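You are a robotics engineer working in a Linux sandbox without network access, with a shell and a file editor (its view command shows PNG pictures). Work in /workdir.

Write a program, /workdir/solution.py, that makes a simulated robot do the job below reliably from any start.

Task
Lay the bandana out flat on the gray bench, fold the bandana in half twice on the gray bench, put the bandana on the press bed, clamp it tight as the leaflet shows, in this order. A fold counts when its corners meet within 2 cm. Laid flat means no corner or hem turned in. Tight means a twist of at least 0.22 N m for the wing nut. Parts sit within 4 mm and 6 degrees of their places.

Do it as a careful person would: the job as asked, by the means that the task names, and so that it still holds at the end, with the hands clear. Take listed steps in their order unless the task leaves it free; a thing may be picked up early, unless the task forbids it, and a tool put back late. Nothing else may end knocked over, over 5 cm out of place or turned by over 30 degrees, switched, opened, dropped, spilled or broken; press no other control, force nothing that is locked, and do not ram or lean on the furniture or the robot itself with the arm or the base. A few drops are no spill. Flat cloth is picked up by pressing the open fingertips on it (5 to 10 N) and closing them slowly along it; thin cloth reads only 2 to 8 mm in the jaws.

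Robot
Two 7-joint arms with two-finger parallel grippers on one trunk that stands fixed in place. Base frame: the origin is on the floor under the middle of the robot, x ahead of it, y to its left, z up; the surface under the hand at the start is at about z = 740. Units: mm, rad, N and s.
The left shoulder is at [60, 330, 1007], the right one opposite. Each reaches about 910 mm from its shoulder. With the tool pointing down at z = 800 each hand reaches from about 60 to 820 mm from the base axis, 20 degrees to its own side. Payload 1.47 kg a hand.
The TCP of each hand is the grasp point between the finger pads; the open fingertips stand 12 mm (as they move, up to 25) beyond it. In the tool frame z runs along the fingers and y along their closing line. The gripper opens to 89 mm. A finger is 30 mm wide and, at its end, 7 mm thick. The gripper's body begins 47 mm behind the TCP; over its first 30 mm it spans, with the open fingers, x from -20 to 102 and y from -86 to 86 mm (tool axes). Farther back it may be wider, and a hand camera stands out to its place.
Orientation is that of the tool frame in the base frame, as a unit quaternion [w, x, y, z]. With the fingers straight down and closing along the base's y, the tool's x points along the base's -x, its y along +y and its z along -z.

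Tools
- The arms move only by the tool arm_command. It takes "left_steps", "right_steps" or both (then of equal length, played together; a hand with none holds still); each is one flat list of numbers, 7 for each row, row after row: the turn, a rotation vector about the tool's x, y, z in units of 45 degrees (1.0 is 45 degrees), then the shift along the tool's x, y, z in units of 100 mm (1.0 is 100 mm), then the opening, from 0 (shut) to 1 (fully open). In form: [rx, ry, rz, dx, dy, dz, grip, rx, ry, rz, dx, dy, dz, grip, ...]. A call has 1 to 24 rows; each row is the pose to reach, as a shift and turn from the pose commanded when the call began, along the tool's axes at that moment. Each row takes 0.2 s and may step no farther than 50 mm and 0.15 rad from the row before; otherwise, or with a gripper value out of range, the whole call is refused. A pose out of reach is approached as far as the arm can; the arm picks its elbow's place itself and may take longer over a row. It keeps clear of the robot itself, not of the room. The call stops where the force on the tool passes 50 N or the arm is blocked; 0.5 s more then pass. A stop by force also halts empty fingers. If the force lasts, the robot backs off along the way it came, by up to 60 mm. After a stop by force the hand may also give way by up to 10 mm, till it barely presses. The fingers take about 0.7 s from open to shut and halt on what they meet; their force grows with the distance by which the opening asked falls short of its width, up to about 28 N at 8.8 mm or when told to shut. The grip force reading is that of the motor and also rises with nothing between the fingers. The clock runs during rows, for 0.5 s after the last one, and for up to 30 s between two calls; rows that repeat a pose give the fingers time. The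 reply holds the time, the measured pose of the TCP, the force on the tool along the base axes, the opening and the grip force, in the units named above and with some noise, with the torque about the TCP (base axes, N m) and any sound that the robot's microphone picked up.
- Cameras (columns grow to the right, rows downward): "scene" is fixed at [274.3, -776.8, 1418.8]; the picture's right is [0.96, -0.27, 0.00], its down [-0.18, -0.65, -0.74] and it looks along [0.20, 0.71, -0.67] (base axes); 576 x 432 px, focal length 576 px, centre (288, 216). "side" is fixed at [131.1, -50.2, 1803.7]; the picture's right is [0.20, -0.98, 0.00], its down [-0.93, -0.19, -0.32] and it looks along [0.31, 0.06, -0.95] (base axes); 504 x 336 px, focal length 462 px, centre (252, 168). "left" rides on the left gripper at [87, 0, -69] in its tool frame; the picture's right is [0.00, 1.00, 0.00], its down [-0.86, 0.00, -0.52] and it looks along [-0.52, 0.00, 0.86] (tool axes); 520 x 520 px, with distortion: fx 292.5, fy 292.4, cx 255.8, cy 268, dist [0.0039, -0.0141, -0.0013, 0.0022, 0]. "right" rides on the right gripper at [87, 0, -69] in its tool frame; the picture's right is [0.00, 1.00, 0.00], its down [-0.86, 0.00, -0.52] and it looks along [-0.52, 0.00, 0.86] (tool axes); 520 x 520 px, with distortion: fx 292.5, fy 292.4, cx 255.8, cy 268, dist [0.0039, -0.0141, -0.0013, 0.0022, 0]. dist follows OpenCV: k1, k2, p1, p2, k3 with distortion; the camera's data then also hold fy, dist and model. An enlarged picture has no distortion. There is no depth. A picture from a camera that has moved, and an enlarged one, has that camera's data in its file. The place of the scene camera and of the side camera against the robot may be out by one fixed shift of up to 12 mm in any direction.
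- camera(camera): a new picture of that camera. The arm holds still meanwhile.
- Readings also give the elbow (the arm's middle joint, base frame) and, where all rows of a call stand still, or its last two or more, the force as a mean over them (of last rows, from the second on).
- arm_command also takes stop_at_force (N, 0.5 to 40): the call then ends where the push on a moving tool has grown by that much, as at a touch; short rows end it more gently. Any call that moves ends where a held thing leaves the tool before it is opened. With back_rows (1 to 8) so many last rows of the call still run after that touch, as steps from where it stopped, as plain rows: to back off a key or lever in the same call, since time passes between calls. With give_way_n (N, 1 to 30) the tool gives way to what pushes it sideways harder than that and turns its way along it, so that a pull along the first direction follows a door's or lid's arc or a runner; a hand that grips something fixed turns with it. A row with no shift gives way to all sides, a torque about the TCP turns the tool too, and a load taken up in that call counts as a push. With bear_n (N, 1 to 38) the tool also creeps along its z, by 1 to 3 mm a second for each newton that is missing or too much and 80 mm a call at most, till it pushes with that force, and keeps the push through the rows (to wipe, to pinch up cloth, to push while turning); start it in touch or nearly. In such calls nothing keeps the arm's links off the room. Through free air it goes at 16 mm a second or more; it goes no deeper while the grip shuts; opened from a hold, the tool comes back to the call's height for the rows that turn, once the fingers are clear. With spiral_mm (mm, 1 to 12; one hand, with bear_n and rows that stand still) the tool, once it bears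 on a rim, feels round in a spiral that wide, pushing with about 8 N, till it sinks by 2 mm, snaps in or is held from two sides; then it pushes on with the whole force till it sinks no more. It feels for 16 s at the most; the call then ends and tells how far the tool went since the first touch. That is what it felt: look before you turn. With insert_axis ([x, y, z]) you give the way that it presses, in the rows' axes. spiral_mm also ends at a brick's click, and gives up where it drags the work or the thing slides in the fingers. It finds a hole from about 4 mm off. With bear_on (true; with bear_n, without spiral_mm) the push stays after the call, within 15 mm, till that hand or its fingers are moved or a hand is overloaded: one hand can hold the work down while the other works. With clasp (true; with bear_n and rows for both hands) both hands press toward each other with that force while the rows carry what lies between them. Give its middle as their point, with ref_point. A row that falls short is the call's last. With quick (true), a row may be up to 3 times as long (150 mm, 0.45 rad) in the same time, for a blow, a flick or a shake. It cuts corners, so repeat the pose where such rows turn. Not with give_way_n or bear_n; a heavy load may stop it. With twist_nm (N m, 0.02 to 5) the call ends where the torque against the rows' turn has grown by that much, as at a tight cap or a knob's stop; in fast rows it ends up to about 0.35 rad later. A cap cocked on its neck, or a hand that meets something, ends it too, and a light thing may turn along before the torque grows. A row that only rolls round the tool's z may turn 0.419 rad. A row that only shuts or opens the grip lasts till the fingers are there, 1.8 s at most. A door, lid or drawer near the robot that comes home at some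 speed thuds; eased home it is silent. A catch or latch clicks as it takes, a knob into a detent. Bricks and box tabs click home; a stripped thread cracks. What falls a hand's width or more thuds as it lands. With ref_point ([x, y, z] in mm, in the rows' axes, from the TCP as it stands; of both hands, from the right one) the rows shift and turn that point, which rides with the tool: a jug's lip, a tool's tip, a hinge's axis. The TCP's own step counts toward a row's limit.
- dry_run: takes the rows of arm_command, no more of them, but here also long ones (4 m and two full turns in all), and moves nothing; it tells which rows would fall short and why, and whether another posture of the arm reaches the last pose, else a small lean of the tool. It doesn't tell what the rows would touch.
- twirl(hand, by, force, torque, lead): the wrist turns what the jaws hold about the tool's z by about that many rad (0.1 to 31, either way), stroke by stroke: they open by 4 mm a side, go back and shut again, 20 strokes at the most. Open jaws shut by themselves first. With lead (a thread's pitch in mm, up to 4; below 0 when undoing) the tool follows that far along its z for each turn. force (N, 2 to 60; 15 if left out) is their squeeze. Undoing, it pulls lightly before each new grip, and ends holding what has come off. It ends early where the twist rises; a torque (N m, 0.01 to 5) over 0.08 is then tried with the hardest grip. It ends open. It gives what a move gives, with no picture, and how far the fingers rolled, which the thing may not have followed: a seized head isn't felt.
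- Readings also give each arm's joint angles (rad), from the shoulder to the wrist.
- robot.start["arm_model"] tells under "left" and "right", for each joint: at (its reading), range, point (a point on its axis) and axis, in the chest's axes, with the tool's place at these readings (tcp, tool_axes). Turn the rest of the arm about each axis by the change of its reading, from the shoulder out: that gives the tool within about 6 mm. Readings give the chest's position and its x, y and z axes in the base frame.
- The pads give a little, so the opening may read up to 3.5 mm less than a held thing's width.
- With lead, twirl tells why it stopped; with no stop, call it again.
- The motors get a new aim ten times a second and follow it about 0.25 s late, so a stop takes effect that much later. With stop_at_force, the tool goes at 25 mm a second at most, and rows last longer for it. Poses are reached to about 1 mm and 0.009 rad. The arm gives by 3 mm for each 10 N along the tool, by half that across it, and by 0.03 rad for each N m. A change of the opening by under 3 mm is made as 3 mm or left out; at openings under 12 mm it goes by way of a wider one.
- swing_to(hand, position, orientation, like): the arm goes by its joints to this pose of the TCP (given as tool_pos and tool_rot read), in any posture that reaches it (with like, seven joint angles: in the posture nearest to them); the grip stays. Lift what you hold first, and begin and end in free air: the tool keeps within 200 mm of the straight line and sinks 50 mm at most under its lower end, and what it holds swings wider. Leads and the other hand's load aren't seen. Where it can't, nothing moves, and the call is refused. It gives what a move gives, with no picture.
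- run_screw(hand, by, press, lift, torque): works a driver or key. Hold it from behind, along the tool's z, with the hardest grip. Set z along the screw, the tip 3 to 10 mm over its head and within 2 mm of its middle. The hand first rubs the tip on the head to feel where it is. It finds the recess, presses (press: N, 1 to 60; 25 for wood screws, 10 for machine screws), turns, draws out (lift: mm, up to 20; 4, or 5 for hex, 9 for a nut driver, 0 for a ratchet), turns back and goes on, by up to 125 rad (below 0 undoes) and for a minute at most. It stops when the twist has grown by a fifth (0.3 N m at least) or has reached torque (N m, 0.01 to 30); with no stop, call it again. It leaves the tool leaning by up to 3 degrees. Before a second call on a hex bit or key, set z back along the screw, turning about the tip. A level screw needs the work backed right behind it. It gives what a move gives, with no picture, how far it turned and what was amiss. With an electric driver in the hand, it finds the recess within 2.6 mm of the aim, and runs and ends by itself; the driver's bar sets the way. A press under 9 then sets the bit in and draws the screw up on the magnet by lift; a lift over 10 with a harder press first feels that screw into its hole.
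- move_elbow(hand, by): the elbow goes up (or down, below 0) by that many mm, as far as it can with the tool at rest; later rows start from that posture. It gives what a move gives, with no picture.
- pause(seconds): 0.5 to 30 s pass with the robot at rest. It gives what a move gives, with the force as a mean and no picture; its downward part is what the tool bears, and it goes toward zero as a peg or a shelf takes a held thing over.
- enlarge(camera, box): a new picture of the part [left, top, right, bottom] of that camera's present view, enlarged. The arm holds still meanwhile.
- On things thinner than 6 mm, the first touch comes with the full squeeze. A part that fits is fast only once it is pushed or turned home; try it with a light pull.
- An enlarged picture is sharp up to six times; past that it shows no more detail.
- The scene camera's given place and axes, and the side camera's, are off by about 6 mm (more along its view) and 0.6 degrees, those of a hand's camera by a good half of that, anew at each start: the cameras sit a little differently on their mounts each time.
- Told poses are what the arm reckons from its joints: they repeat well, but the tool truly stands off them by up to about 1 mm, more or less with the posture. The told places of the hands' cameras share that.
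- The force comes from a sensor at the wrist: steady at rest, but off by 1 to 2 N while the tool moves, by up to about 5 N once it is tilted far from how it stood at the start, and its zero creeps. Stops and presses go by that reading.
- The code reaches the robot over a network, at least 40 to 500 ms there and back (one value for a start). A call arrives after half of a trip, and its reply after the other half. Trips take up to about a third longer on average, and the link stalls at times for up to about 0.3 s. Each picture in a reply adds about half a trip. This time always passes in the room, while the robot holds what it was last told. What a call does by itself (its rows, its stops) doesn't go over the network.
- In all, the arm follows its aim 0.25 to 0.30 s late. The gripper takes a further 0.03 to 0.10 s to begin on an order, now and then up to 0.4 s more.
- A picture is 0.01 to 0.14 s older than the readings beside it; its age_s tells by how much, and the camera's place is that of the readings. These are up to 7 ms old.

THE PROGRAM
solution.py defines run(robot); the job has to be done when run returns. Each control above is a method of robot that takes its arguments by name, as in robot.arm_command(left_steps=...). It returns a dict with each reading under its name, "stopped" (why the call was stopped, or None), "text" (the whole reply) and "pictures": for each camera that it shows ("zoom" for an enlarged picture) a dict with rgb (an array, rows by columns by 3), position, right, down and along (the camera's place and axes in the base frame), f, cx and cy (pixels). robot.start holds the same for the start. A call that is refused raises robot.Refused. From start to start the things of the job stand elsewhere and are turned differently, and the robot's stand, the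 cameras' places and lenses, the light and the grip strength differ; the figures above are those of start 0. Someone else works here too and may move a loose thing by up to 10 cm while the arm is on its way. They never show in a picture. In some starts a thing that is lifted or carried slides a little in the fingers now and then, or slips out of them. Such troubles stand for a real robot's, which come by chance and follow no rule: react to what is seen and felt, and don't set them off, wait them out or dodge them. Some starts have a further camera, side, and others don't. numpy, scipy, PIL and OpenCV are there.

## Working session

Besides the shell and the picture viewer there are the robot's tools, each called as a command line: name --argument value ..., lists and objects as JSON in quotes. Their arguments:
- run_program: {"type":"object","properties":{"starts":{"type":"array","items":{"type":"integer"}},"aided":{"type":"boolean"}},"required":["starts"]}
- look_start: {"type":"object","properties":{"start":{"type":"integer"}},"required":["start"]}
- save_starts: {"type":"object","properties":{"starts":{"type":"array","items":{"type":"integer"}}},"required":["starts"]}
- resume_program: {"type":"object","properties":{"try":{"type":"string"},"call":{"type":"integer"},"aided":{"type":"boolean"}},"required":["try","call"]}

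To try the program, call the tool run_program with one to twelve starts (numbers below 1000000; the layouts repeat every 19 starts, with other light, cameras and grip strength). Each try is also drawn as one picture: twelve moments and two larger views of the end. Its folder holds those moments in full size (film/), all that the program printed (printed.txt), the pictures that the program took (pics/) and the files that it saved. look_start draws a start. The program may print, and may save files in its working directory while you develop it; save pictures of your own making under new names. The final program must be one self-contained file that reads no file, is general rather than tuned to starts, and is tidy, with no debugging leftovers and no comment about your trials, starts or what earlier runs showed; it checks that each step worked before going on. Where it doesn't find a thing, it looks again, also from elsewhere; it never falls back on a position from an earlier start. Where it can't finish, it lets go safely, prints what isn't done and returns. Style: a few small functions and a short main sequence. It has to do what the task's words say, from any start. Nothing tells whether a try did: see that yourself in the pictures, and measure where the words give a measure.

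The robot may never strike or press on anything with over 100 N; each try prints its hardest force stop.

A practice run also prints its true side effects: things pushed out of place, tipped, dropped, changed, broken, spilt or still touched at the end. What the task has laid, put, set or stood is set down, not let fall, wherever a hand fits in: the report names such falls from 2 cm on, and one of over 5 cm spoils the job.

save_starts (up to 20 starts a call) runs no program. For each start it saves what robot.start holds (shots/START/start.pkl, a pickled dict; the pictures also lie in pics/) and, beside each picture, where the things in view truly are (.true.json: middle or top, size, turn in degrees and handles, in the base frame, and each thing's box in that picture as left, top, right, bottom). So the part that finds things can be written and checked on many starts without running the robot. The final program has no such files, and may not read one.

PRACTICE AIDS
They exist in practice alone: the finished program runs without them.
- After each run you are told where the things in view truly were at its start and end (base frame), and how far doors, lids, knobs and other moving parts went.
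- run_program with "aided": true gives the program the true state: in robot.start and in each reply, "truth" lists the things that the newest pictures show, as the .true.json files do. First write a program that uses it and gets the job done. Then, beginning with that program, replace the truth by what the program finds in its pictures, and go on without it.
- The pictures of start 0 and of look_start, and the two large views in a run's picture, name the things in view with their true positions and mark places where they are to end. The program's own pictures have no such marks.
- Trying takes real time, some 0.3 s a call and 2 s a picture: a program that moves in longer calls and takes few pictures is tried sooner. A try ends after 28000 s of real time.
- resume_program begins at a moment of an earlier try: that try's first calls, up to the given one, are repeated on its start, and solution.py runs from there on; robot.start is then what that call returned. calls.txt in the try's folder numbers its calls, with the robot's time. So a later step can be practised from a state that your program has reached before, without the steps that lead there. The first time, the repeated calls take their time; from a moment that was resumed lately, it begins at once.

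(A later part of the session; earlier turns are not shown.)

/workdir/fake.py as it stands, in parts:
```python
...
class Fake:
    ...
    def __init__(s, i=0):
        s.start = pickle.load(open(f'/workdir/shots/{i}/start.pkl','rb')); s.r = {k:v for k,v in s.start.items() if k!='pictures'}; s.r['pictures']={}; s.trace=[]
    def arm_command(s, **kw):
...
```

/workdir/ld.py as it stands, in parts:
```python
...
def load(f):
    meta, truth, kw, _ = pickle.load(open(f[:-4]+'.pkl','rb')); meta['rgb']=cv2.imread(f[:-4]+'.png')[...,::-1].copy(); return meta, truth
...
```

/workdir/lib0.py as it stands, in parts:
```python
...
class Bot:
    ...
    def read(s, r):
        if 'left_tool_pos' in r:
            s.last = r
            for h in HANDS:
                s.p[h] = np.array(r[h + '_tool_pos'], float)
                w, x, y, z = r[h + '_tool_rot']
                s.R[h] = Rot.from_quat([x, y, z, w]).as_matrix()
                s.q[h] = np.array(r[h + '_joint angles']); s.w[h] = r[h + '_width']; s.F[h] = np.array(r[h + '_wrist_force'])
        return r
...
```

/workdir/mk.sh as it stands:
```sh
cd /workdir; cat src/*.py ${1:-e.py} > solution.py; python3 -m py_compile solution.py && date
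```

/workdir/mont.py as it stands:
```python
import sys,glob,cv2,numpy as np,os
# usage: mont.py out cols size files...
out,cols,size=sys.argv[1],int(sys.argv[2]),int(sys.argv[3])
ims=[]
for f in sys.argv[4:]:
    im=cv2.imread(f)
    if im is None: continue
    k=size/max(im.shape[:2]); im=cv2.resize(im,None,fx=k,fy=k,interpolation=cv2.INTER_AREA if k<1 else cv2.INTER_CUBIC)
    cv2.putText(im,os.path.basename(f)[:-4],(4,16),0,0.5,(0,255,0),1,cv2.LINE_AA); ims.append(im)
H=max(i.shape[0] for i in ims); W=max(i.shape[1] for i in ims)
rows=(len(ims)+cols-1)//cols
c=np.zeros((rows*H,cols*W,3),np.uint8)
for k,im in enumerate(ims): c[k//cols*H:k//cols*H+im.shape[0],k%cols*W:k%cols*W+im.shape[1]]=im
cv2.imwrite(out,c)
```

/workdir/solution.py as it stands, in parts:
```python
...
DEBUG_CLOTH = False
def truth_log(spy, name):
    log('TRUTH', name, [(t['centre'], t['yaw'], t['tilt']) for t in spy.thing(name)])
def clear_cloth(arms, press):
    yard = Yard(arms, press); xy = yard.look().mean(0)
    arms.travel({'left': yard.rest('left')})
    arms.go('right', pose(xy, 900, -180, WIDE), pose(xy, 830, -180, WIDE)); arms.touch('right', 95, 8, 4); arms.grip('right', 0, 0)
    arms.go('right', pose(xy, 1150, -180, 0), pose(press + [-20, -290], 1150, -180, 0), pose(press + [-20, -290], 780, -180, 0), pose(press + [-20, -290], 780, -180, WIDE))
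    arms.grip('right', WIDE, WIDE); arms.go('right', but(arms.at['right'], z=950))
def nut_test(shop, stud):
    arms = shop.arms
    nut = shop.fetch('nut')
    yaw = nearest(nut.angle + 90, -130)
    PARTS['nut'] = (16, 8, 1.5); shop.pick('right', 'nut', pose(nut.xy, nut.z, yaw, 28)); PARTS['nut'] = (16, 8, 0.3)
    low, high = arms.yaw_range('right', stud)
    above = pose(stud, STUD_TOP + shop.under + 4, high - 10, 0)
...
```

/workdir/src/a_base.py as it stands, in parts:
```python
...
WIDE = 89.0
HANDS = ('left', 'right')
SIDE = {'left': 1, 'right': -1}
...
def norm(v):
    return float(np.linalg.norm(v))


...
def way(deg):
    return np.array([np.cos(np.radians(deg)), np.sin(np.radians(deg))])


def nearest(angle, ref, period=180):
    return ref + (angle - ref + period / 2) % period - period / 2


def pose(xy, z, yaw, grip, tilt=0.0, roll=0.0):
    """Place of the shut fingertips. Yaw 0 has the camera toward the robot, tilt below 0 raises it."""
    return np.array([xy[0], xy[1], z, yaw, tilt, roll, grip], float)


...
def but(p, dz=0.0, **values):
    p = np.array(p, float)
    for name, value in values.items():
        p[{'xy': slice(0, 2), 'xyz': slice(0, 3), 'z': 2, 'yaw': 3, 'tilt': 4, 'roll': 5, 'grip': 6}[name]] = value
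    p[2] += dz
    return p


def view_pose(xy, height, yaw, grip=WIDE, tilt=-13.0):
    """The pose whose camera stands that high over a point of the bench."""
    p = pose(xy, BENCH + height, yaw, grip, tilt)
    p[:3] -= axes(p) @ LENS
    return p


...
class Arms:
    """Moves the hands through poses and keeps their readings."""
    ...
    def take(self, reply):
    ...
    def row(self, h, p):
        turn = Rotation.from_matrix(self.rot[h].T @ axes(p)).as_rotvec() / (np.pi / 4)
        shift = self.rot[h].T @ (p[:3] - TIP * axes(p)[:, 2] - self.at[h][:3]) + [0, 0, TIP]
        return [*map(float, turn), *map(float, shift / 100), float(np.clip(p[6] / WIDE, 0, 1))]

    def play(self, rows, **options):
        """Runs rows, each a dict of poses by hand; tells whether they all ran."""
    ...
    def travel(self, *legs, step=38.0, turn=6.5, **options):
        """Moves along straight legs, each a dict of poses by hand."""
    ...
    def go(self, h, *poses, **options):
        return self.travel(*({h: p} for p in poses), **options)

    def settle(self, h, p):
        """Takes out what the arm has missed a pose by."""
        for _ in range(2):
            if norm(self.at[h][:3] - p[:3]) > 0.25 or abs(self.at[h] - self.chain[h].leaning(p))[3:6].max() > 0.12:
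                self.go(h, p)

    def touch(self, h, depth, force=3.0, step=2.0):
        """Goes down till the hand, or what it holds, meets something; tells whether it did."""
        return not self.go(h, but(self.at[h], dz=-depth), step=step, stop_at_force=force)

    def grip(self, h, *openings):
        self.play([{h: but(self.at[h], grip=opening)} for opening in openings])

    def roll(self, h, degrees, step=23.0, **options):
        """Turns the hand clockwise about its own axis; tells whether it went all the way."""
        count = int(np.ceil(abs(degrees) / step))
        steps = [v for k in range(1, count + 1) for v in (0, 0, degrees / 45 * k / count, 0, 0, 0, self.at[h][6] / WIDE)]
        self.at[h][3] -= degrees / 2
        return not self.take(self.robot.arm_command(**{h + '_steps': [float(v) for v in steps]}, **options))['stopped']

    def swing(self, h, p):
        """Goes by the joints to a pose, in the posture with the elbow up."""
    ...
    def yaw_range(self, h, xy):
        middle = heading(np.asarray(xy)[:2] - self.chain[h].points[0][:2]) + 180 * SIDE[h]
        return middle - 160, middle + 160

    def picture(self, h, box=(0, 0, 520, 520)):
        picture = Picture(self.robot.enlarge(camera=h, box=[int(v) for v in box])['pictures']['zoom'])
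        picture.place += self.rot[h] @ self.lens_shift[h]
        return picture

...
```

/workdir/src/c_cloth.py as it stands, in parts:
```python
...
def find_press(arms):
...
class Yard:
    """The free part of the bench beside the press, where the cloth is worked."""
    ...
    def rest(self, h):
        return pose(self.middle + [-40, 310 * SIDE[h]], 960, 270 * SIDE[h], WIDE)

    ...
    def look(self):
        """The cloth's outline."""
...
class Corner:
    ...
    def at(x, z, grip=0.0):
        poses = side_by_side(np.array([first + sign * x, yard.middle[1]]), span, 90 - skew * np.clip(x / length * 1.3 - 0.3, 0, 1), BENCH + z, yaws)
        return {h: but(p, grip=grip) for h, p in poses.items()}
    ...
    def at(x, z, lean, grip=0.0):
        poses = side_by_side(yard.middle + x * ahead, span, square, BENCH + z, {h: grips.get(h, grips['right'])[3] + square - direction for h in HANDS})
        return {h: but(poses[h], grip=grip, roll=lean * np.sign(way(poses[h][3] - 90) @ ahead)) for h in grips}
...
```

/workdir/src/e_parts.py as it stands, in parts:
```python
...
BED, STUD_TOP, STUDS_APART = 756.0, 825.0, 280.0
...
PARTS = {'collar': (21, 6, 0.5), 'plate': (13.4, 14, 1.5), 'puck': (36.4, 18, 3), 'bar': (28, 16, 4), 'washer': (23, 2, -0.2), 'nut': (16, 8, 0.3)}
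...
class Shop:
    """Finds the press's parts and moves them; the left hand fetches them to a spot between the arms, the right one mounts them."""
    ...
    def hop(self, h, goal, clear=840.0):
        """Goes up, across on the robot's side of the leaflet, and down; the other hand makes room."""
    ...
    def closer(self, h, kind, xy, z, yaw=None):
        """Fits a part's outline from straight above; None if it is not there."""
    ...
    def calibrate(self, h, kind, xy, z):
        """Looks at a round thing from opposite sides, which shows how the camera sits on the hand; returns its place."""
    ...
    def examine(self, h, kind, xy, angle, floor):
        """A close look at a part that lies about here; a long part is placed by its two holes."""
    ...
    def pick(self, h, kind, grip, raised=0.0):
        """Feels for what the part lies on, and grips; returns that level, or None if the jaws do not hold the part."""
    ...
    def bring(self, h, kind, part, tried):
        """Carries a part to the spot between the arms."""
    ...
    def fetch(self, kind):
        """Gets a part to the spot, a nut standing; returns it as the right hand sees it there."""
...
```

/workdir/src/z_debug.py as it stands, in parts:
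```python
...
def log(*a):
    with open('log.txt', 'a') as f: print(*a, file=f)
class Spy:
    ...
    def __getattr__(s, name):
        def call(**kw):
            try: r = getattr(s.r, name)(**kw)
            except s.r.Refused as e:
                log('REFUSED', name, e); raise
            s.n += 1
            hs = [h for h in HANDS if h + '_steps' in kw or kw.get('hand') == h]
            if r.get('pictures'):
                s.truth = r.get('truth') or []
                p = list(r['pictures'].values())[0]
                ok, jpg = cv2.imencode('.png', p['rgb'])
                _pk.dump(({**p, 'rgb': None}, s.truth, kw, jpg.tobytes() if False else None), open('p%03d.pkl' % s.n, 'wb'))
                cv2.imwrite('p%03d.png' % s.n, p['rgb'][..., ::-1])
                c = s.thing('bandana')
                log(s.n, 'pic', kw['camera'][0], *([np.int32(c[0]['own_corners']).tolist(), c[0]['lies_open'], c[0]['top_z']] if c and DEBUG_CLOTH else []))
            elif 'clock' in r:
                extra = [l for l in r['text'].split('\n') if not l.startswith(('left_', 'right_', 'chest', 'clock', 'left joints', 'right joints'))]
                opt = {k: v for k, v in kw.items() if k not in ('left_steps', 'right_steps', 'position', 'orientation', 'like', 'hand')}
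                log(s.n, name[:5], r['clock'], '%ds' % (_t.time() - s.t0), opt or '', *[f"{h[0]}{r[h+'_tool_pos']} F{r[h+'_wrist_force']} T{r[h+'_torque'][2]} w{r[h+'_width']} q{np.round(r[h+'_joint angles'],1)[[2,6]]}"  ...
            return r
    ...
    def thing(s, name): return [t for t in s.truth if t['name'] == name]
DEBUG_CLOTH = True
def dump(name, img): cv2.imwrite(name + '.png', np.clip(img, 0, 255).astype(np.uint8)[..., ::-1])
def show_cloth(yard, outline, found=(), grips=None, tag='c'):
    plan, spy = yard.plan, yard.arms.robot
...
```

run_program --starts '[0,3,12]' --aided true

```text
start 0: the program ran to its end; ended at 2120 s after 1047 calls; force stops 0; side effects: none; picture: runs/027_start0/film.png
truly, at the start (base frame, mm): bandana middle [508.0, 29.0, 767.0], its own corners [[420.0, 99.0, 741.0], [506.0, 31.0, 741.0], [565.0, -64.0, 741.0], [513.0, 75.0, 779.0]], 17% lying open; gray bench top [618.0, -10.0, 740.0], turned -90.0 degrees; press bed top [433.0, -335.0, 756.0], turned -90.0 degrees; diamond resist plate middle [438.0, 283.0, 770.0], turned -85.0 degrees; pressure puck middle [319.0, 211.0, 757.0], turned -85.0 degrees; clamp bar middle [425.0, 417.0, 762.0], turned -85.0 degrees; stop collar middle [347.0, 345.0, 757.0], turned -85.0 degrees; steel washer middle [528.0, 230.0, 757.0], turned -85.0 degrees; stop collar middle [516.0, 360.0, 757.0], turned -85.0 degrees; steel washer middle [587.0, 236.0, 757.0], turned -85.0 degrees; wing nut middle [244.0, 289.0, 748.0], turned 0.0 degrees; wing nut middle [663.0, 260.0, 748.0], turned 60.0 degrees; press parts board middle [434.0, 317.0, 750.0], turned -85.0 degrees; shibori press middle [433.0, -335.0, 782.0], turned -90.0 degrees; press leaflet middle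 [770.0, -76.0, 873.0], turned -75.0 degrees
truly, at the end (base frame, mm): bandana middle [405.0, -626.0, 765.0], its own corners [[305.0, -622.0, 741.0], [397.0, -645.0, 740.0], [481.0, -668.0, 741.0], [413.0, -602.0, 795.0]], 19% lying open; gray bench top [618.0, -10.0, 740.0], turned -90.0 degrees; press bed top [430.0, -336.0, 756.0], turned -89.0 degrees; diamond resist plate middle [431.0, -336.0, 777.0], turned -89.0 degrees; pressure puck middle [431.0, -336.0, 785.0], turned -85.0 degrees; clamp bar middle [430.0, -336.0, 802.0], turned -89.0 degrees; stop collar middle [571.0, -335.0, 760.0], turned -83.0 degrees; steel washer middle [290.0, -338.0, 801.0], turned -73.0 degrees; stop collar middle [290.0, -337.0, 760.0], turned -84.0 degrees; steel washer middle [399.0, -76.0, 741.0], turned -60.0 degrees; wing nut middle [244.0, 289.0, 748.0], turned 0.0 degrees; wing nut middle [663.0, 260.0, 748.0], turned 60.0 degrees; shibori press middle [430.0, -336.0, 782.0], turned -89.0 degrees; press leaflet middle [770.0, -76.0, 873.0], turned -75.0 degrees; press parts board middle [434.0, 317.0, 750.0], turned -85.0 degrees
exception, see log

start 3: the program ran to its end; ended at 643 s after 299 calls; force stops 0; side effects: none; picture: runs/027_start3/film.png
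truly, at the start (base frame, mm): bandana middle [487.0, 83.0, 767.0], its own corners [[382.0, 121.0, 741.0], [480.0, 81.0, 741.0], [556.0, 15.0, 741.0], [483.0, 125.0, 792.0]], 16% lying open; gray bench top [668.0, 40.0, 740.0], turned -90.0 degrees; press bed top [483.0, -285.0, 756.0], turned -90.0 degrees; diamond resist plate middle [483.0, 330.0, 770.0], turned -90.0 degrees; pressure puck middle [358.0, 270.0, 757.0], turned -90.0 degrees; clamp bar middle [515.0, 496.0, 757.0], turned 103.0 degrees; stop collar middle [398.0, 400.0, 757.0], turned -90.0 degrees; steel washer middle [568.0, 270.0, 757.0], turned -90.0 degrees; stop collar middle [568.0, 400.0, 757.0], turned -90.0 degrees; steel washer middle [628.0, 270.0, 757.0], turned -90.0 degrees; wing nut middle [308.0, 307.0, 756.0], turned 86.0 degrees; wing nut middle [765.0, 291.0, 748.0], turned 41.0 degrees; shibori press middle [483.0, -285.0, 782.0], turned -90.0 degrees; press parts board middle [483.0, 365.0, 750.0], turned -90.0 degrees; press leaflet middle [792.0, -1.0, 873.0], turned -82.0 degrees
truly, at the end (base frame, mm): bandana middle [471.0, -568.0, 766.0], its own corners [[370.0, -581.0, 741.0], [473.0, -592.0, 741.0], [511.0, -621.0, 741.0], [451.0, -534.0, 793.0]], 14% lying open; gray bench top [668.0, 40.0, 740.0], turned -90.0 degrees; press bed top [483.0, -285.0, 756.0], turned -90.0 degrees; diamond resist plate middle [484.0, -285.0, 777.0], turned -90.0 degrees; pressure puck middle [484.0, -285.0, 784.0], turned -90.0 degrees; clamp bar middle [441.0, 593.0, 748.0], turned 105.0 degrees; stop collar middle [342.0, -285.0, 760.0], turned -91.0 degrees; steel washer middle [568.0, 270.0, 757.0], turned -90.0 degrees; stop collar middle [623.0, -285.0, 760.0], turned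 -111.0 degrees; steel washer middle [628.0, 270.0, 757.0], turned -90.0 degrees; wing nut middle [308.0, 309.0, 756.0], turned 86.0 degrees; wing nut middle [765.0, 291.0, 748.0], turned 41.0 degrees; press parts board middle [483.0, 365.0, 750.0], turned -90.0 degrees; shibori press middle [483.0, -285.0, 782.0], turned -90.0 degrees
exception, see log

start 12: the program ran to its end; ended at 428 s after 223 calls; force stops 0; side effects: none; picture: runs/027_start12/film.png
truly, at the start (base frame, mm): bandana middle [568.0, 127.0, 766.0], its own corners [[481.0, 193.0, 751.0], [558.0, 133.0, 741.0], [645.0, 76.0, 741.0], [562.0, 153.0, 799.0]], 14% lying open; gray bench top [718.0, 140.0, 740.0], turned -90.0 degrees; press bed top [533.0, -185.0, 756.0], turned -90.0 degrees; diamond resist plate middle [560.0, 468.0, 770.0], turned 89.0 degrees; pressure puck middle [537.0, 344.0, 755.0], turned -99.0 degrees; clamp bar middle [530.0, 580.0, 762.0], turned -96.0 degrees; stop collar middle [438.0, 525.0, 757.0], turned -96.0 degrees; steel washer middle [593.0, 377.0, 757.0], turned -96.0 degrees; stop collar middle [607.0, 506.0, 757.0], turned -96.0 degrees; steel washer middle [652.0, 370.0, 757.0], turned -96.0 degrees; wing nut middle [356.0, 488.0, 756.0], turned 75.0 degrees; wing nut middle [828.0, 383.0, 748.0], turned 114.0 degrees; press parts board middle [519.0, 480.0, 750.0], turned -96.0 degrees; shibori press middle [533.0, -185.0, 782.0], turned -90.0 degrees
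truly, at the end (base frame, mm): bandana middle [515.0, -475.0, 762.0], its own corners [[443.0, -399.0, 745.0], [510.0, -476.0, 740.0], [590.0, -522.0, 741.0], [488.0, -550.0, 741.0]], 15% lying open; gray bench top [718.0, 140.0, 740.0], turned -90.0 degrees; press bed top [533.0, -185.0, 756.0], turned -90.0 degrees; diamond resist plate middle [560.0, 468.0, 770.0], turned 89.0 degrees; pressure puck middle [537.0, 344.0, 755.0], turned -99.0 degrees; clamp bar middle [530.0, 580.0, 762.0], turned -96.0 degrees; stop collar middle [392.0, -185.0, 760.0], turned -97.0 degrees; steel washer middle [593.0, 377.0, 757.0], turned -96.0 degrees; stop collar middle [607.0, 506.0, 757.0], turned -96.0 degrees; steel washer middle [652.0, 370.0, 757.0], turned -96.0 degrees; wing nut middle [357.0, 490.0, 756.0], turned 75.0 degrees; wing nut middle [828.0, 383.0, 748.0], turned 114.0 degrees; press parts board middle [519.0, 480.0, 750.0], turned -96.0 degrees; shibori press middle [533.0, -185.0, 782.0], turned -90.0 degrees
exception, see log
```

```bash
cd /workdir; grep -E "^(CAL|PICK|ABOVE|RIM|SPIRAL|ON|SEAT|LEVEL|NUT|[a-zA-Z]*Trouble|.*Error|REF)" runs/027_start0/log.txt | cut -c1-150 | head -75; tail -4 runs/027_start0/log.txt | cut -c1-200; grep -E "^[0-9]+ arm" runs/027_start0/log.txt | tail -1 | cut -c1-50
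```

```text
CALIBRATED right [ 292.5 -334.5] [4.5 1.7 0. ]
CALIBRATED right [ 572.7 -334.1] [4.4 1.5 0. ]
CALIBRATED left [347.8 344.7] [ 0.3  1.4 -0. ]
PICK left collar floor 749.8 [347.6 345.  755.8 149.7   0.4   0.3   0. ] 22.0 [0.6 0.3 0.5]
PICK right collar floor 741.1 [399.1 -79.2 740.7 -90.   -0.   -0.2   0. ] 0.0 [ 0.3 -0.1 -0.1]
PICK left collar floor 750.1 [518.8 359.4 755.8 180.1   0.1   0.3   0. ] 22.0 [0.3 0.2 0.3]
PICK right collar floor 741.1 [398.2 -79.9 740.7 -90.    0.1   0.1   0. ] 22.0 [ 0.2 -0.3 -0.1]
ABOVE [ 292.5 -334.5  828.6  -90.     0.     0.     0. ] [ 291.7 -334.5  828.8  -90.     0.1    0.1    0. ] 22.0
ON [ 292.3 -334.6  815.8  -89.8    0.1    0.1    0. ] [ 0.  -0.2 -0.1] [ 0.  0. -0.]
SEAT 756.0 758.4 [ 1.1 -1.   0.1] [ 0.  0. -0.]
PICK left collar floor 750.1 [589.6 234.3 756.7 180.1   0.1  -0.3   0. ] 23.6 [0.2 0.3 0.6]
PICK left collar floor 749.8 [587.4 235.5 750.  135.1  -0.3   0.2   0. ] 23.2 [0.2 0.4 0.3]
PICK right collar floor 741.0 [399.2 -77.6 741.3 -89.8   0.1   0.1   0. ] 0.0 [ 0.8  0.  -0.6]
PICK left collar floor 741.9 [459.4 -51.4 741.9 179.9   0.1  -0.2   0. ] 22.0 [0.1 0.  0.5]
PICK right collar floor 740.8 [400.4 -80.  741.8 -89.8  -0.1   0.2   0. ] 22.0 [1.4 1.3 1.2]
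ABOVE [ 572.7 -334.1  830.   -90.     0.     0.     0. ] [ 572.2 -334.1  829.9  -89.9    0.4    0.2    0. ] 22.0
ON [ 572.2 -334.1  816.9  -89.9    0.4    0.2    0. ] [ 1.4  0.4 -1.1] [-0.1  0.2 -0. ]
SEAT 756.0 756.1 [ 1.4  0.6 -1.1] [-0.1  0.2  0. ]
PICK left plate floor 769.7 [438.7 282.2 770.5 184.9   0.    0.2   0. ] 14.0 [-0.1  0.2  0.3]
PICK right plate floor 754.5 [ 400.7  -79.7  755.4 -179.2    0.1   -0.1    0. ] 14.0 [ 1.2  0.5 -1.1]
ABOVE [ 432.6 -334.3  843.9 -179.9    0.     0.     0. ] [ 432.6 -334.7  844.2 -180.    -0.    -0.1    0. ] 14.0
ON [ 432.2 -334.2  831.2 -179.9   -0.3    0.     0. ] [ 1.2  0.4 -2.4] [-0.1  0.2 -0. ]
SEAT 762.0 761.5 [0.7 0.5 0.1] [-0.1  0.2  0. ]
LEVEL 761.5386999820003
PICK left puck floor 750.1 [319.  211.3 751.4 105.2   0.3   0.2   0. ] 37.2 [-0.2  0.3  0.2]
PICK right puck floor 741.2 [ 399.1  -80.6  741.8 -180.2   -0.3   -0.     0. ] 37.6 [ 1.2  0.7 -1.3]
ABOVE [ 432.6 -334.3  794.1 -180.     0.     0.     0. ] [ 431.7 -334.2  794.1 -180.2   -0.1    0.3    0. ] 37.6
ON [ 432.1 -334.4  781.1 -180.1   -0.1    0.3    0. ] [ 1.3  0.8 -1.2] [-0.1  0.2  0. ]
SEAT 775.5386999820003 774.7 [ 1.   0.9 -0.6] [-0.1  0.2  0. ]
LEVEL 774.5454999891002
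PICK left bar floor 749.8 [426.9 417.6 752.9 184.6   0.1  -0.3   0. ] 28.1 [0.5 0.3 0.5]
PICK right bar floor 741.4 [ 399.8  -80.1  743.4 -179.5   -0.    -0.3    0. ] 28.1 [ 1.1  0.9 -1.3]
ABOVE [ 432.6 -334.3  831.  -179.9    0.     0.     0. ] [ 432.9 -335.2  830.7 -179.8   -0.3    0.2    0. ] 28.1
ON [ 432.8 -334.4  817.7 -179.8   -0.3   -0.2    0. ] [ 1.1  0.8 -2.1] [-0.2  0.1 -0. ]
SEAT 792.5454999891002 794.8 [ 1.4  0.8 -0.9] [-0.1  0.2 -0. ]
LEVEL 794.5410499857501
PICK left washer floor 749.9 [529.  229.7 755.8 180.1  -0.   -0.3   0. ] 24.0 [0.  0.3 0.4]
PICK right washer floor 740.7 [400.2 -79.4 740.7 -90.   -0.    0.    0. ] 23.6 [0.1 0.7 1.4]
ABOVE [ 292.5 -334.5  829.   -90.     0.     0.     0. ] [ 292.6 -333.4  828.7  -89.9   -0.     0.     0. ] 23.2
RIM 821.2601000300089 [ 0.7  0.8 -1.7]
SPIRAL 800.4659511007549 [1.2 0.  4.3]
ON [ 289.5 -337.3  800.5  -90.2   -0.2    1.2    0. ] [1.2 0.  4.3] [-0.3  0.  -0.1]
SEAT 810.5410499857501 802.9 [ 5.6  0.1 -3.2] [-0.2  0.  -0. ]
LEVEL 801.9059428433484
PICK left washer floor 741.3 [401.5 -80.1 740.8 180.5   0.1  -0.    0. ] 0.0 [1.  0.2 2. ]
PICK left washer floor 740.9 [401.5 -80.7 741.  135.    0.3  -0.    0. ] 0.0 [ 1.  -0.1  1.5]
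PICK left washer floor 741.2 [402.  -80.8 740.9 225.    0.1   0.1   0. ] 0.0 [ 0.8 -0.1  0.6]
PICK left washer floor 741.1 [403.1 -81.1 741.   90.3  -0.2   0.    0. ] 0.0 [ 0.3 -0.5  1.7]
PICK left washer floor 741.0 [403.4 -81.7 740.8 179.8  -0.1  -0.3   0. ] 0.0 [ 0.5 -0.8  3. ]
PICK left washer floor 741.3 [403.8 -78.7 741.  134.8  -0.2  -0.1   0. ] 0.0 [1.1 0.4 1.7]
PICK left washer floor 741.3 [403.5 -79.2 741.1 225.   -0.    0.    0. ] 0.0 [ 0.7 -0.1  2. ]
PICK left washer floor 741.3 [400.6 -76.8 741.2  90.3  -0.2   0.3   0. ] 0.0 [ 0.6 -0.7  2.4]
  File "solution.py", line 893, in fetch
    raise Trouble('the %s could not be fetched' % kind)
<run_path>.Trouble: the washer could not be fetched

1047 arm_c 2119.3 3134s  l[401.1, -76.7, 844.5] F[
```

```bash
cd /workdir
n=$(grep -n "PICK right washer" runs/027_start0/log.txt | head -1 | cut -d: -f1); sed -n "$((n-10)),$((n+22))p" runs/027_start0/log.txt | sed 's/^\([0-9]*\) arm_c/\1/; s/ q\[.*\]//' | cut -c1-230; n=$(grep -n "PICK left washer floor 741" runs/027_start0/log.txt | head -1 | cut -d: -f1); sed -n "$((n-5)),$((n+1))p" runs/027_start0/log.txt | sed 's/^\([0-9]*\) arm_c/\1/; s/ q\[.*\]//' | cut -c1-230
```

```text
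447 976.9 1502s  l[390.8, 318.6, 966.9] F[0.0, 0.0, 0.3] T-0.03 w88.8 
448 981.7 1508s  r[401.0, -168.0, 833.1] F[1.1, 1.2, -1.2] T-0.01 w39.6 
449 pic r
CLOSER right washer 0.92 [399.8 -79. ] off 1.6 0 0 1.0
450 984.4 1513s  r[399.8, -78.3, 788.6] F[0.9, 1.1, -1.7] T0.0 w33.5 
451 985.5 1514s  r[399.6, -78.8, 788.3] F[0.9, 1.2, -1.7] T-0.01 w33.5 
452 986.6 1515s  r[400.0, -79.4, 789.7] F[1.0, 1.1, -1.5] T-0.01 w33.5 
453 990.3 1518s {'stop_at_force': 3.0} r[399.8, -79.5, 764.5] F[0.6, 1.2, -0.8] T-0.01 w33.2 stopped in row 15 (right hand): the force on the tool changed by as much as was asked; the commanded pose now lies on the row's line, as 
454 991.4 1519s  r[399.8, -79.5, 764.5] F[0.8, 1.1, -1.1] T-0.01 w33.2 
455 993.5 1524s  r[400.2, -79.4, 765.7] F[0.1, 0.7, 1.4] T0.0 w23.6 
PICK right washer floor 740.7 [400.2 -79.4 740.7 -90.   -0.    0.    0. ] 23.6 [0.1 0.7 1.4]
456 995.1 1529s  r[399.9, -79.4, 802.7] F[0.7, 1.2, -1.7] T-0.02 w23.6 
457 998.6 1536s  r[293.2, -334.9, 854.7] F[0.7, 1.2, -1.7] T0.0 w23.2 
458 999.7 1539s  r[292.2, -334.6, 853.8] F[0.7, 1.2, -1.4] T0.0 w23.2 
459 1000.8 1540s  r[292.6, -333.4, 853.7] F[0.6, 1.2, -1.5] T-0.01 w23.2 
ABOVE [ 292.5 -334.5  829.   -90.     0.     0.     0. ] [ 292.6 -333.4  828.7  -89.9   -0.     0.     0. ] 23.2
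460 1003.8 1547s {'stop_at_force': 4} r[293.1, -333.7, 846.3] F[0.7, 0.8, -1.7] T-0.01 w23.2 stopped in row 11 (right hand): the force on the tool changed by as much as was asked; the commanded pose now lies on the row's line, as 
RIM 821.2601000300089 [ 0.7  0.8 -1.7]
461 1022.6 1602s {'bear_n': 6, 'spiral_mm': 4} r[289.0, -337.4, 825.5] F[1.2, 0.0, 4.3] T-0.08 w23.2
SPIRAL 800.4659511007549 [1.2 0.  4.3]
ON [ 289.5 -337.3  800.5  -90.2   -0.2    1.2    0. ] [1.2 0.  4.3] [-0.3  0.  -0.1]
462 1023.9 1606s {'stop_at_force': 7} r[289.0, -337.1, 827.9] F[5.6, 0.1, -3.2] T-0.02 w23.2 
SEAT 810.5410499857501 802.9 [ 5.6  0.1 -3.2] [-0.2  0.  -0. ]
463 1025.0 1608s {'stop_at_force': 3.0} r[289.0, -337.1, 828.0] F[5.3, 0.0, -2.6] T-0.01 w23.2 
464 1026.2 1610s  r[289.0, -337.1, 828.1] F[4.2, -0.3, -1.0] T-0.02 w23.2 
465 1028.0 1613s  r[287.9, -336.8, 826.5] F[0.8, 1.4, -1.5] T-0.01 w32.5 
466 1029.5 1615s  r[287.7, -336.1, 866.9] F[0.9, 1.4, -1.7] T-0.02 w32.5 
LEVEL 801.9059428433484
467 1034.5 1620s  r[390.8, -480.9, 965.2] F[0.7, 1.5, -1.5] T-0.01 w88.4 
468 1036.8 1624s  l[230.9, 240.0, 982.6] F[0.5, 0.1, 0.1] T-0.03 w40.0 
469 pic l
TILE washer (-130, 570) 0.52 [351.1 341.4] 0
470 pic l
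534 1155.1 1791s  l[400.5, -80.7, 789.9] F[0.5, -0.3, 0.5] T-0.03 w35.2 
535 1156.2 1792s  l[400.8, -79.7, 788.3] F[0.7, -0.1, 0.5] T-0.03 w35.2 
536 1159.9 1797s {'stop_at_force': 3.0} l[401.0, -79.5, 764.4] F[0.9, 0.1, 1.1] T-0.03 w35.2 stopped in row 14 (left hand): the force on the tool changed by as much as was asked; the commanded pose now lies on the row's line, as f
537 1161.0 1799s  l[401.8, -79.8, 765.5] F[0.8, 0.0, 0.3] T-0.04 w35.2 
538 1163.5 1804s  l[401.5, -80.1, 765.8] F[1.0, 0.2, 2.0] T-0.04 w0.0 
PICK left washer floor 741.3 [401.5 -80.1 740.8 180.5   0.1  -0.    0. ] 0.0 [1.  0.2 2. ]
539 1164.9 1808s  l[401.2, -80.8, 790.2] F[0.8, -0.2, 0.5] T-0.04 w0.0 stopped in row 3 (left hand): the held thing left the tool; the commanded pose is now the measured one
```

```bash
cd /workdir && for s in 3 12; do grep -E "^(PICK|RIM|SPIRAL|SEAT|[<a-zA-Z_>.]*Trouble|.*Error|REF)" runs/027_start$s/log.txt | cut -c1-130; echo; done; grep -E "^(TILE|CHECK|CLOSER)" runs/027_start3/log.txt | tail -12; grep -E "^(TILE|CHECK|CLOSER)" runs/027_start12/log.txt | tail -32 | cut -c1-60 | paste - - - 
```

```text
PICK left collar floor 749.5 [399.2 400.9 755.6 180.1  -0.1   0.1   0. ] 21.9 [ 0.2  0.2 -0.1]
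PICK right collar floor 741.5 [449.2 -36.3 741.2 -89.7  -0.    0.    0. ] 21.9 [ 0.1 -0.1  0.3]
SEAT 756.0 758.5 [ 0.3 -0.8  0.4] [ 0. -0.  0.]
PICK left collar floor 748.3 [566.7 400.1 754.6 180.2  -0.1   0.    0. ] 21.9 [-0.1  0.1 -0.1]
PICK right collar floor 741.7 [451.5 -35.8 742.4 -89.6  -0.2  -0.2   0. ] 21.6 [-0.4 -0.5  2.7]
SEAT 756.0 758.7 [ 0.3 -0.3  0.3] [0.1 0.  0. ]
PICK left plate floor 768.5 [483.2 331.5 769.6 179.8  -0.5  -0.1   0. ] 13.9 [0.4 0.4 0. ]
PICK right plate floor 753.4 [ 451.7  -36.2  754.8 -179.5    0.2   -0.     0. ] 13.9 [0.2 0.  0.1]
PICK left plate floor 758.5 [514.1 497.3 760.1 192.4   0.4   0.1   0. ] 28.1 [ 0.5  0.4 -0.2]
PICK left plate floor 754.5 [452.  -34.8 755.4 180.5  -0.1  -0.1   0. ] 13.9 [ 0.1  0.4 -0.5]
PICK left plate floor 754.0 [452.4 -35.7 755.2 180.5   0.2  -0.3   0. ] 13.9 [0.3 0.4 0. ]
PICK right plate floor 753.2 [ 450.8  -36.5  754.5 -180.6   -0.     0.2    0. ] 13.9 [ 0.  -0.3 -0.2]
SEAT 762.0 762.2 [ 0.3 -0.2  0.1] [ 0. -0.  0.]
PICK left puck floor 749.5 [357.6 270.5 750.7 180.   -0.1   0.    0. ] 38.1 [ 0.1  0.1 -0.3]
PICK right puck floor 742.0 [ 450.5  -35.7  743.3 -180.    -0.2   -0.1    0. ] 38.1 [ 0.1 -0.1 -0.1]
SEAT 776.2487499741507 777.1 [-0.2 -0.3  0.8] [ 0.  0. -0.]
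<run_path>.Trouble: no bar is to be seen

PICK left collar floor 749.5 [438.1 525.1 755.4 179.8  -0.1   0.1   0. ] 22.0 [0.3 0.2 0. ]
PICK right collar floor 741.0 [470.9  64.3 741.  -89.9  -0.2   0.1   0. ] 22.0 [ 0.  -0.1  0.2]
SEAT 756.0 758.0 [-0.1  0.3  0.9] [-0.  0.  0.]
PICK left collar floor 766.7 [607.5 506.  772.6 179.9  -0.    0.    0. ] 0.0 [0.3 0.4 0.4]
PICK left collar floor 767.0 [607.1 506.5 767.2 224.8  -0.   -0.1   0. ] 0.0 [ 0.1 -0.3  0.2]
PICK left collar floor 766.8 [607.3 506.  766.5 105.   -0.1   0.2   0. ] 0.0 [ 0.2 -0.4  0.2]
PICK left collar floor 766.9 [607.8 506.  766.1 180.2   0.1   0.2   0. ] 0.0 [ 0.4 -0.5  0.1]
PICK left collar floor 767.2 [606.7 507.  767.4 225.   -0.   -0.1   0. ] 0.0 [ 0.2 -0.6  1. ]
PICK left collar floor 766.8 [607.1 506.1 767.  105.   -0.1   0.1   0. ] 0.0 [ 0.5 -0.5  0.7]
PICK left collar floor 766.8 [607.1 505.8 766.7 180.1  -0.   -0.1   0. ] 0.0 [ 0.5 -0.4  0.9]
PICK left collar floor 767.4 [607.4 506.8 767.2 224.9   0.1   0.5   0. ] 0.0 [ 0.4 -0.2  0.6]
<run_path>.Trouble: the collar could not be fetched

CLOSER left hole 0.30 [287.7 557.7] off 33.9 0 0 0.96
CLOSER left hole 0.57 [254.7 251. ] off 8.8 0 0 1.0
CLOSER left hole 0.60 [249.7 243.7] off 8.9 0 0 1.04
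CLOSER left hole 0.71 [246.5 236.3] off 8.0 0 0 1.04
TILE bar (0, 320) 0.45 [287.5 -87. ] -90
CLOSER left hole 0.24 [259.7  75.8] off 36.0 0 0 0.96
CLOSER left hole 0.22 [ 269.2 -253. ] off 31.8 0 0 1.04
TILE bar (0, 0) 0.64 [ 260. -237.] -90
CLOSER right hole 0.42 [255.2 -93.5] off 6.0 0 0 0.96
CLOSER right hole 0.63 [ 254.8 -354. ] off 23.6 0 0 1.0
CLOSER right hole 0.80 [ 251.  -332.8] off 21.5 0 0 1.04
CLOSER right hole 0.78 [ 247.8 -313.3] off 19.8 0 0 1.04
CHECK 0.89	CLOSER left collar 0.87 [607.2 506.5] off 1.2 0 0 1.04	TILE collar (-130, 570) 0.20 [361.9 495.8] 0
TILE collar (-130, 730) 0.25 [390.  596.4] 0	TILE collar (50, 730) 0.85 [606.9 507.6] 0	CHECK 0.88
CLOSER left collar 0.88 [607.4 506.5] off 1.3 0 0 1.04	TILE collar (-130, 570) 0.23 [361.9 495.8] 0	TILE collar (-130, 730) 0.24 [390. 597.] 0
TILE collar (50, 730) 0.86 [606.9 507.6] 0	CHECK 0.88	CLOSER left collar 0.88 [607.2 506.5] off 1.2 0 0 1.04
TILE collar (-130, 570) 0.19 [361.9 495.8] 0	TILE collar (-130, 730) 0.24 [390. 597.] 0	TILE collar (50, 730) 0.86 [606.9 507.6] 0
CHECK 0.89	CLOSER left collar 0.88 [607.  506.5] off 1.2 0 0 1.04	TILE collar (-130, 570) 0.21 [361.9 495.8] 0
TILE collar (-130, 730) 0.24 [390.  596.4] 0	TILE collar (50, 730) 0.85 [606.9 507.6] 0	CHECK 0.89
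CLOSER left collar 0.87 [607.2 506.5] off 1.2 0 0 1.04	TILE collar (-130, 570) 0.17 [361.2 495.8] 0	TILE collar (-130, 730) 0.24 [390.  596.4] 0
TILE collar (50, 730) 0.84 [607.5 507.6] 0	CHECK 0.88	CLOSER left collar 0.87 [607.3 506.5] off 1.2 0 0 1.04
TILE collar (-130, 570) 0.21 [361.9 496.4] 0	TILE collar (-130, 730) 0.24 [390. 597.] 0	TILE collar (50, 730) 0.85 [606.9 507.6] 0
CHECK 0.89	CLOSER left collar 0.88 [607.  506.5] off 1.2 0 0 1.04	
```

```bash
cd /workdir && grep -E "TILE (plate|bar)" runs/027_start*/log.txt | cut -c6-90; f=$(grep -B1 "CLOSER left collar" runs/027_start12/log.txt | grep pic | tail -1 | cut -d' ' -f1); n=$(grep -n "PICK right plate" runs/027_start3/log.txt | head -1 | cut -d: -f1); sed -n "$((n+1)),$((n+4))p" runs/027_start3/log.txt | cut -c1-220;  grep -m1 -h "stopped in row" runs/027_start3/log.txt | cut -c100-600; python3 mont.py v/a.png 3 400 runs/027_start12/p$(printf %03d $f).png runs/027_start0/film/*1[0-2]*.png; ls runs/027_start0/film
```

```text
027_start0/log.txt:TILE plate (0, 650) 0.65 [438. 287.] 4
027_start0/log.txt:TILE bar (0, 650) 0.84 [428.  419.5] 4
027_start3/log.txt:TILE plate (0, 650) 0.64 [482.5 333. ] 0
027_start3/log.txt:TILE plate (0, 650) 0.51 [510. 498.] 12
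027_start3/log.txt:TILE plate (0, 650) 0.31 [287.5 260.5] -90
027_start3/log.txt:TILE plate (0, 320) 0.89 [452.5 -32. ] 0
027_start3/log.txt:TILE plate (0, 650) 0.31 [287.5 258. ] -90
027_start3/log.txt:TILE plate (0, 320) 0.88 [452.5 -29.5] 0
027_start3/log.txt:TILE bar (0, 650) 0.80 [260. 398.] -90
027_start3/log.txt:TILE bar (0, 320) 0.45 [287.5 -87. ] -90
027_start3/log.txt:TILE bar (0, 0) 0.64 [ 260. -237.] -90
149 arm_c 334.7 577s  r[450.8, -36.4, 817.8] F[0.2, 0.0, 0.1] T-0.01 w0.0 q[0.3 0.7] stopped in row 4 (right hand): the held thing left the tool; the commanded pose is now the measured one
150 arm_c 336.4 579s  r[451.1, -36.1, 817.8] F[0.2, 0.0, 0.1] T-0.01 w24.0 q[0.3 0.7] 
151 arm_c 337.7 581s  r[450.4, -36.3, 857.5] F[0.0, -0.2, -0.3] T0.0 w24.0 q[0.3 0.7] 
152 arm_c 341.9 586s  r[442.2, -434.5, 965.5] F[0.2, -0.1, 0.3] T-0.01 w88.7 q[-0.2 -0.2] 
.9 -0.3] stopped in row 18 (left hand): the force on the tool changed by as much as was asked; the commanded pose now lies on the row's line, as far along as the tool got
00_0s.png
01_61s.png
02_124s.png
03_198s.png
04_313s.png
05_487s.png
06_748s.png
07_931s.png
08_1152s.png
09_1417s.png
10_1746s.png
11_2120s.png
```

View /workdir/v/a.png

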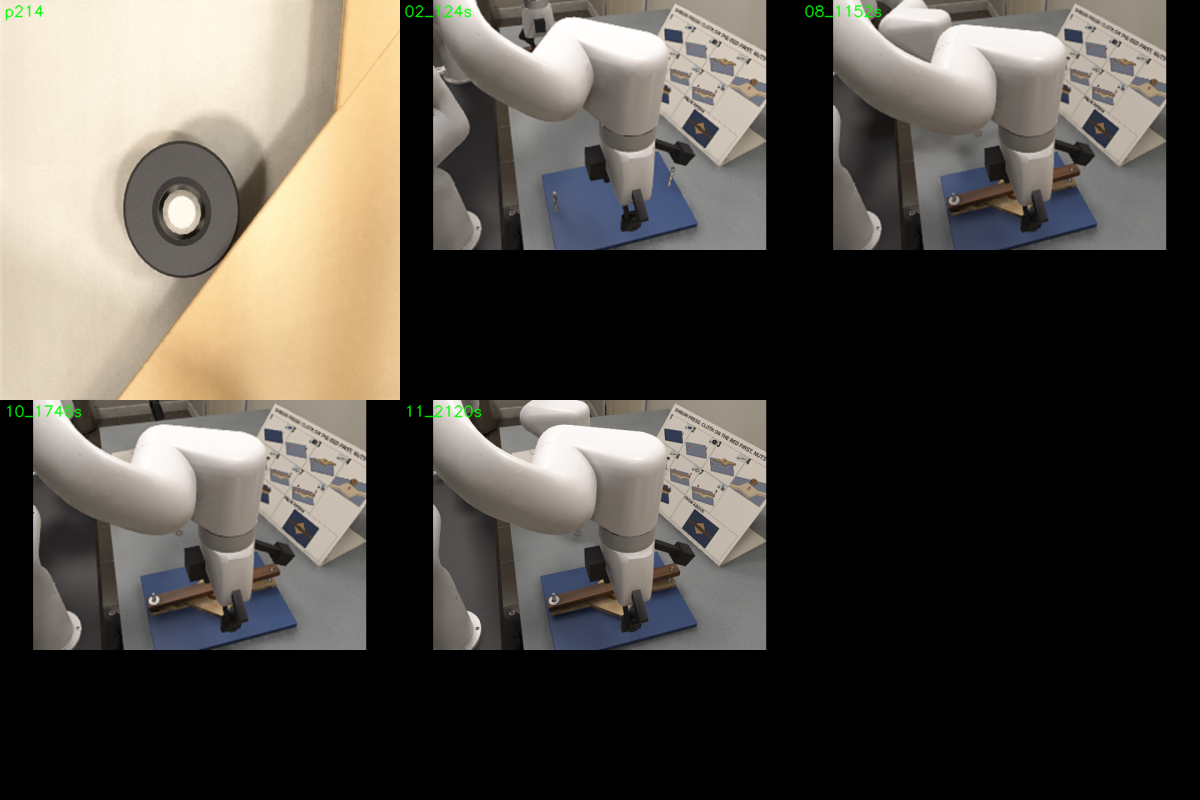

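```bash
cd /workdir && python3 - <<'E'
s=open('src/z_debug.py').read()
s=s.replace("            s.n += 1\n","            s.n += 1\n            if _t.time() - s.t0 > CAP and not getattr(s, 'capped', 0): s.capped = 1; raise SystemError('time cap')\n")
s=s.replace("DEBUG_CLOTH = True\n","DEBUG_CLOTH = True\nCAP = 1500\n")
import pickle
P={i:pickle.load(open(f'shots/{i}/start.pkl','rb'))['left_tool_pos'][:2] for i in range(19)}
s+="STARTS = %r\ndef which(robot): return min(STARTS, key=lambda i: norm(np.array(STARTS[i]) - robot.start['left_tool_pos'][:2]))\n"%{k:[round(float(x)) for x in v] for k,v in P.items()}
s+='''def truth_log(spy, name):
    log('TRUTH', name, [(t['centre'], t['yaw'], t['tilt']) for t in spy.thing(name)])
def clear_cloth(arms, press):
    yard = Yard(arms, press); xy = yard.look().mean(0)
    arms.travel({'left': yard.rest('left')})
    arms.go('right', pose(xy, 900, -180, WIDE), pose(xy, 830, -180, WIDE)); arms.touch('right', 95, 8, 4); arms.grip('right', 0, 0)
    arms.go('right', pose(xy, 1150, -180, 0), pose(press + [-20, -290], 1150, -180, 0), pose(press + [-20, -290], 780, -180, 0), pose(press + [-20, -290], 780, -180, WIDE))
    arms.grip('right', WIDE, WIDE); arms.go('right', but(arms.at['right'], z=950))
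def begin(robot):
    arms = Arms(robot)
    for h in HANDS: arms.swing(h, pose((420, 300 * SIDE[h]), 1050, 180 * SIDE[h], WIDE))
    press, ang = find_press(arms); log('press', press, ang)
    return arms, press, ang
'''
open('src/z_debug.py','w').write(s); print(P)
E
cp e.py e_asm1.py; cat > e.py <<'E'
DEBUG_CLOTH = False; CAP = 800
def by_truth(shop, name, kind):
    arms = shop.arms
    shop.hop('left', view_pose(shop.press + [170, 650], 400, 180, 40)); arms.picture('left')
    t = max(arms.robot.thing(name), key=lambda t: t['centre'][0])
    return shop.examine('left', kind, np.array(t['centre'][:2]), 0, t['centre'][2] - PARTS[kind][1])
def noise(arms):
    arms.go('right', pose(shop_.spot, 830, -90, 0))
    for d, ax in ((0, 3), (0.5, 3), (-0.5, 3), (2, 3), (-2, 4), (8, 5), (-3, 5)):
        out = []
        for k in range(6):
            p0 = arms.at['right'].copy(); row = [0.] * 7; row[ax] = d / 100
            arms.take(arms.robot.arm_command(right_steps=row)); out.append((arms.at['right'] - p0)[:3].round(1).tolist())
        log('NOISE', d, ax, out)
def washers(shop):
    arms = shop.arms
    shop.bring('left', 'washer', by_truth(shop, 'steel washer', 'washer'), [])
    xy = shop.spot; ok = False
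    for k in range(15):
        v = k % 5
        if not ok or k % 4 == 0: xy = shop.closer('right', 'washer', xy, 742).xy
        g = pose(xy, 748, -90 - 30 * (k // 5), 32); shop.hop('right', g, 0); arms.touch('right', 15, 3, 2); p = arms.at['right'].copy()
        if v == 0: arms.go('right', but(p, dz=-1.5)); arms.grip('right', 28, 24, 20, 0, 0)
        if v == 1: arms.play([{'right': but(p, grip=w)} for w in (32, 32, 32, 28, 24, 20, 0, 0)], bear_n=5)
        if v == 2: arms.play([{'right': but(p, grip=w)} for w in (32, 32, 32, 32, 28, 24, 20, 0, 0)], bear_n=12)
        if v == 3: arms.play([{'right': but(p, grip=w)} for w in (32, 32, 32, 28, 25, 21, 21)], bear_n=7)
        if v == 4: arms.go('right', but(p, dz=-3)); arms.grip('right', 0, 0)
        z, f, w = arms.at['right'][2], arms.force['right'][2], arms.width['right']
        arms.go('right', but(arms.at['right'], dz=12), step=6); ok = arms.width['right'] > 18; w2 = arms.width['right']; ff = arms.reply['right_finger_force']
        if ok: arms.touch('right', 20, 2.5, 1.5)
        log('WASHER', v, 'touch %.1f shut %.1f F %.1f w %.1f -> %.1f ff %.0f down %.1f' % (p[2], z, f, w, w2, ff, arms.at['right'][2]))
        arms.grip('right', 28, 32); xy = arms.at['right'][:2].copy(); arms.go('right', but(arms.at['right'], dz=8))
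def nut_test(shop, stud):
    arms = shop.arms
    search = shop.search; shop.search = lambda kind: ('left', by_truth(shop, 'wing nut', 'nut'))
    nut = shop.fetch('nut')
    yaw = nearest(nut.angle + 90, -130)
    PARTS['nut'] = (16, 8, 1.0); shop.pick('right', 'nut', pose(nut.xy, nut.z, yaw, 28)); PARTS['nut'] = (16, 8, 0.3)
    low, high = arms.yaw_range('right', stud)
    above = pose(stud, STUD_TOP + shop.under + 4, high - 10, 0)
    shop.hop('right', above, STUD_TOP + 12); arms.settle('right', above)
    arms.touch('right', 12, 3, 1.0); log('NUT touch', arms.at['right'], shop.under, arms.force['right'])
    def state(tag): log('NUT', tag, 'z %.1f yaw %.0f w %.1f' % (arms.at['right'][2] - shop.under, arms.at['right'][3], arms.width['right']), arms.force['right'], arms.torque['right'].round(3).tolist(), arms.reply['stopped'], arms.reply['text'][-60:] if 'sound' in arms.reply['text'] else '')
    for k in range(4):
        arms.roll('right', 70, bear_n=4, twist_nm=0.25); state('first')
    for k in range(6):
        arms.grip('right', 24, 50); arms.roll('right', -180); arms.grip('right', 24, 0); state('grip')
        ok = arms.roll('right', 180, twist_nm=0.25, **({'bear_n': 3} if k < 4 else {})); state(k)
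        if not ok: break
    arms.grip('right', 24, 50); arms.go('right', but(arms.at['right'], dz=40))
    shop.closer('right', 'nut', stud, 830); truth_log(arms.robot, 'wing nut')
def job(robot):
    global shop_
    arms, press, ang = begin(robot)
    shop_ = shop = Shop(arms, press)
    if which(robot) == 4: shop.spot[1] -= 70
    else: clear_cloth(arms, press)
    stud = shop.calibrate('right', 'stud', press - 140 * way(ang), STUD_TOP)
    h, c = shop.search('collar'); shop.calibrate('left', 'collar', c.xy, c.z)
    if which(robot) == 4: washers(shop); noise(arms)
    else: nut_test(shop, stud)
E
./mk.sh
```

```text
{0: [431.2, 261.1], 1: [446.2, 346.4], 2: [437.7, 468.2], 3: [402.9, 228.7], 4: [388.7, 365.6], 5: [426.8, 413.5], 6: [426.8, 425.3], 7: [429.9, 443.9], 8: [412.0, 490.8], 9: [435.7, 470.1], 10: [390.8, 248.0], 11: [484.1, 370.7], 12: [487.2, 400.5], 13: [471.7, 362.1], 14: [476.1, 242.1], 15: [396.2, 239.1], 16: [483.4, 420.5], 17: [503.0, 266.1], 18: [366.4, 282.4]}
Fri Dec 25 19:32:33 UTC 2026
```

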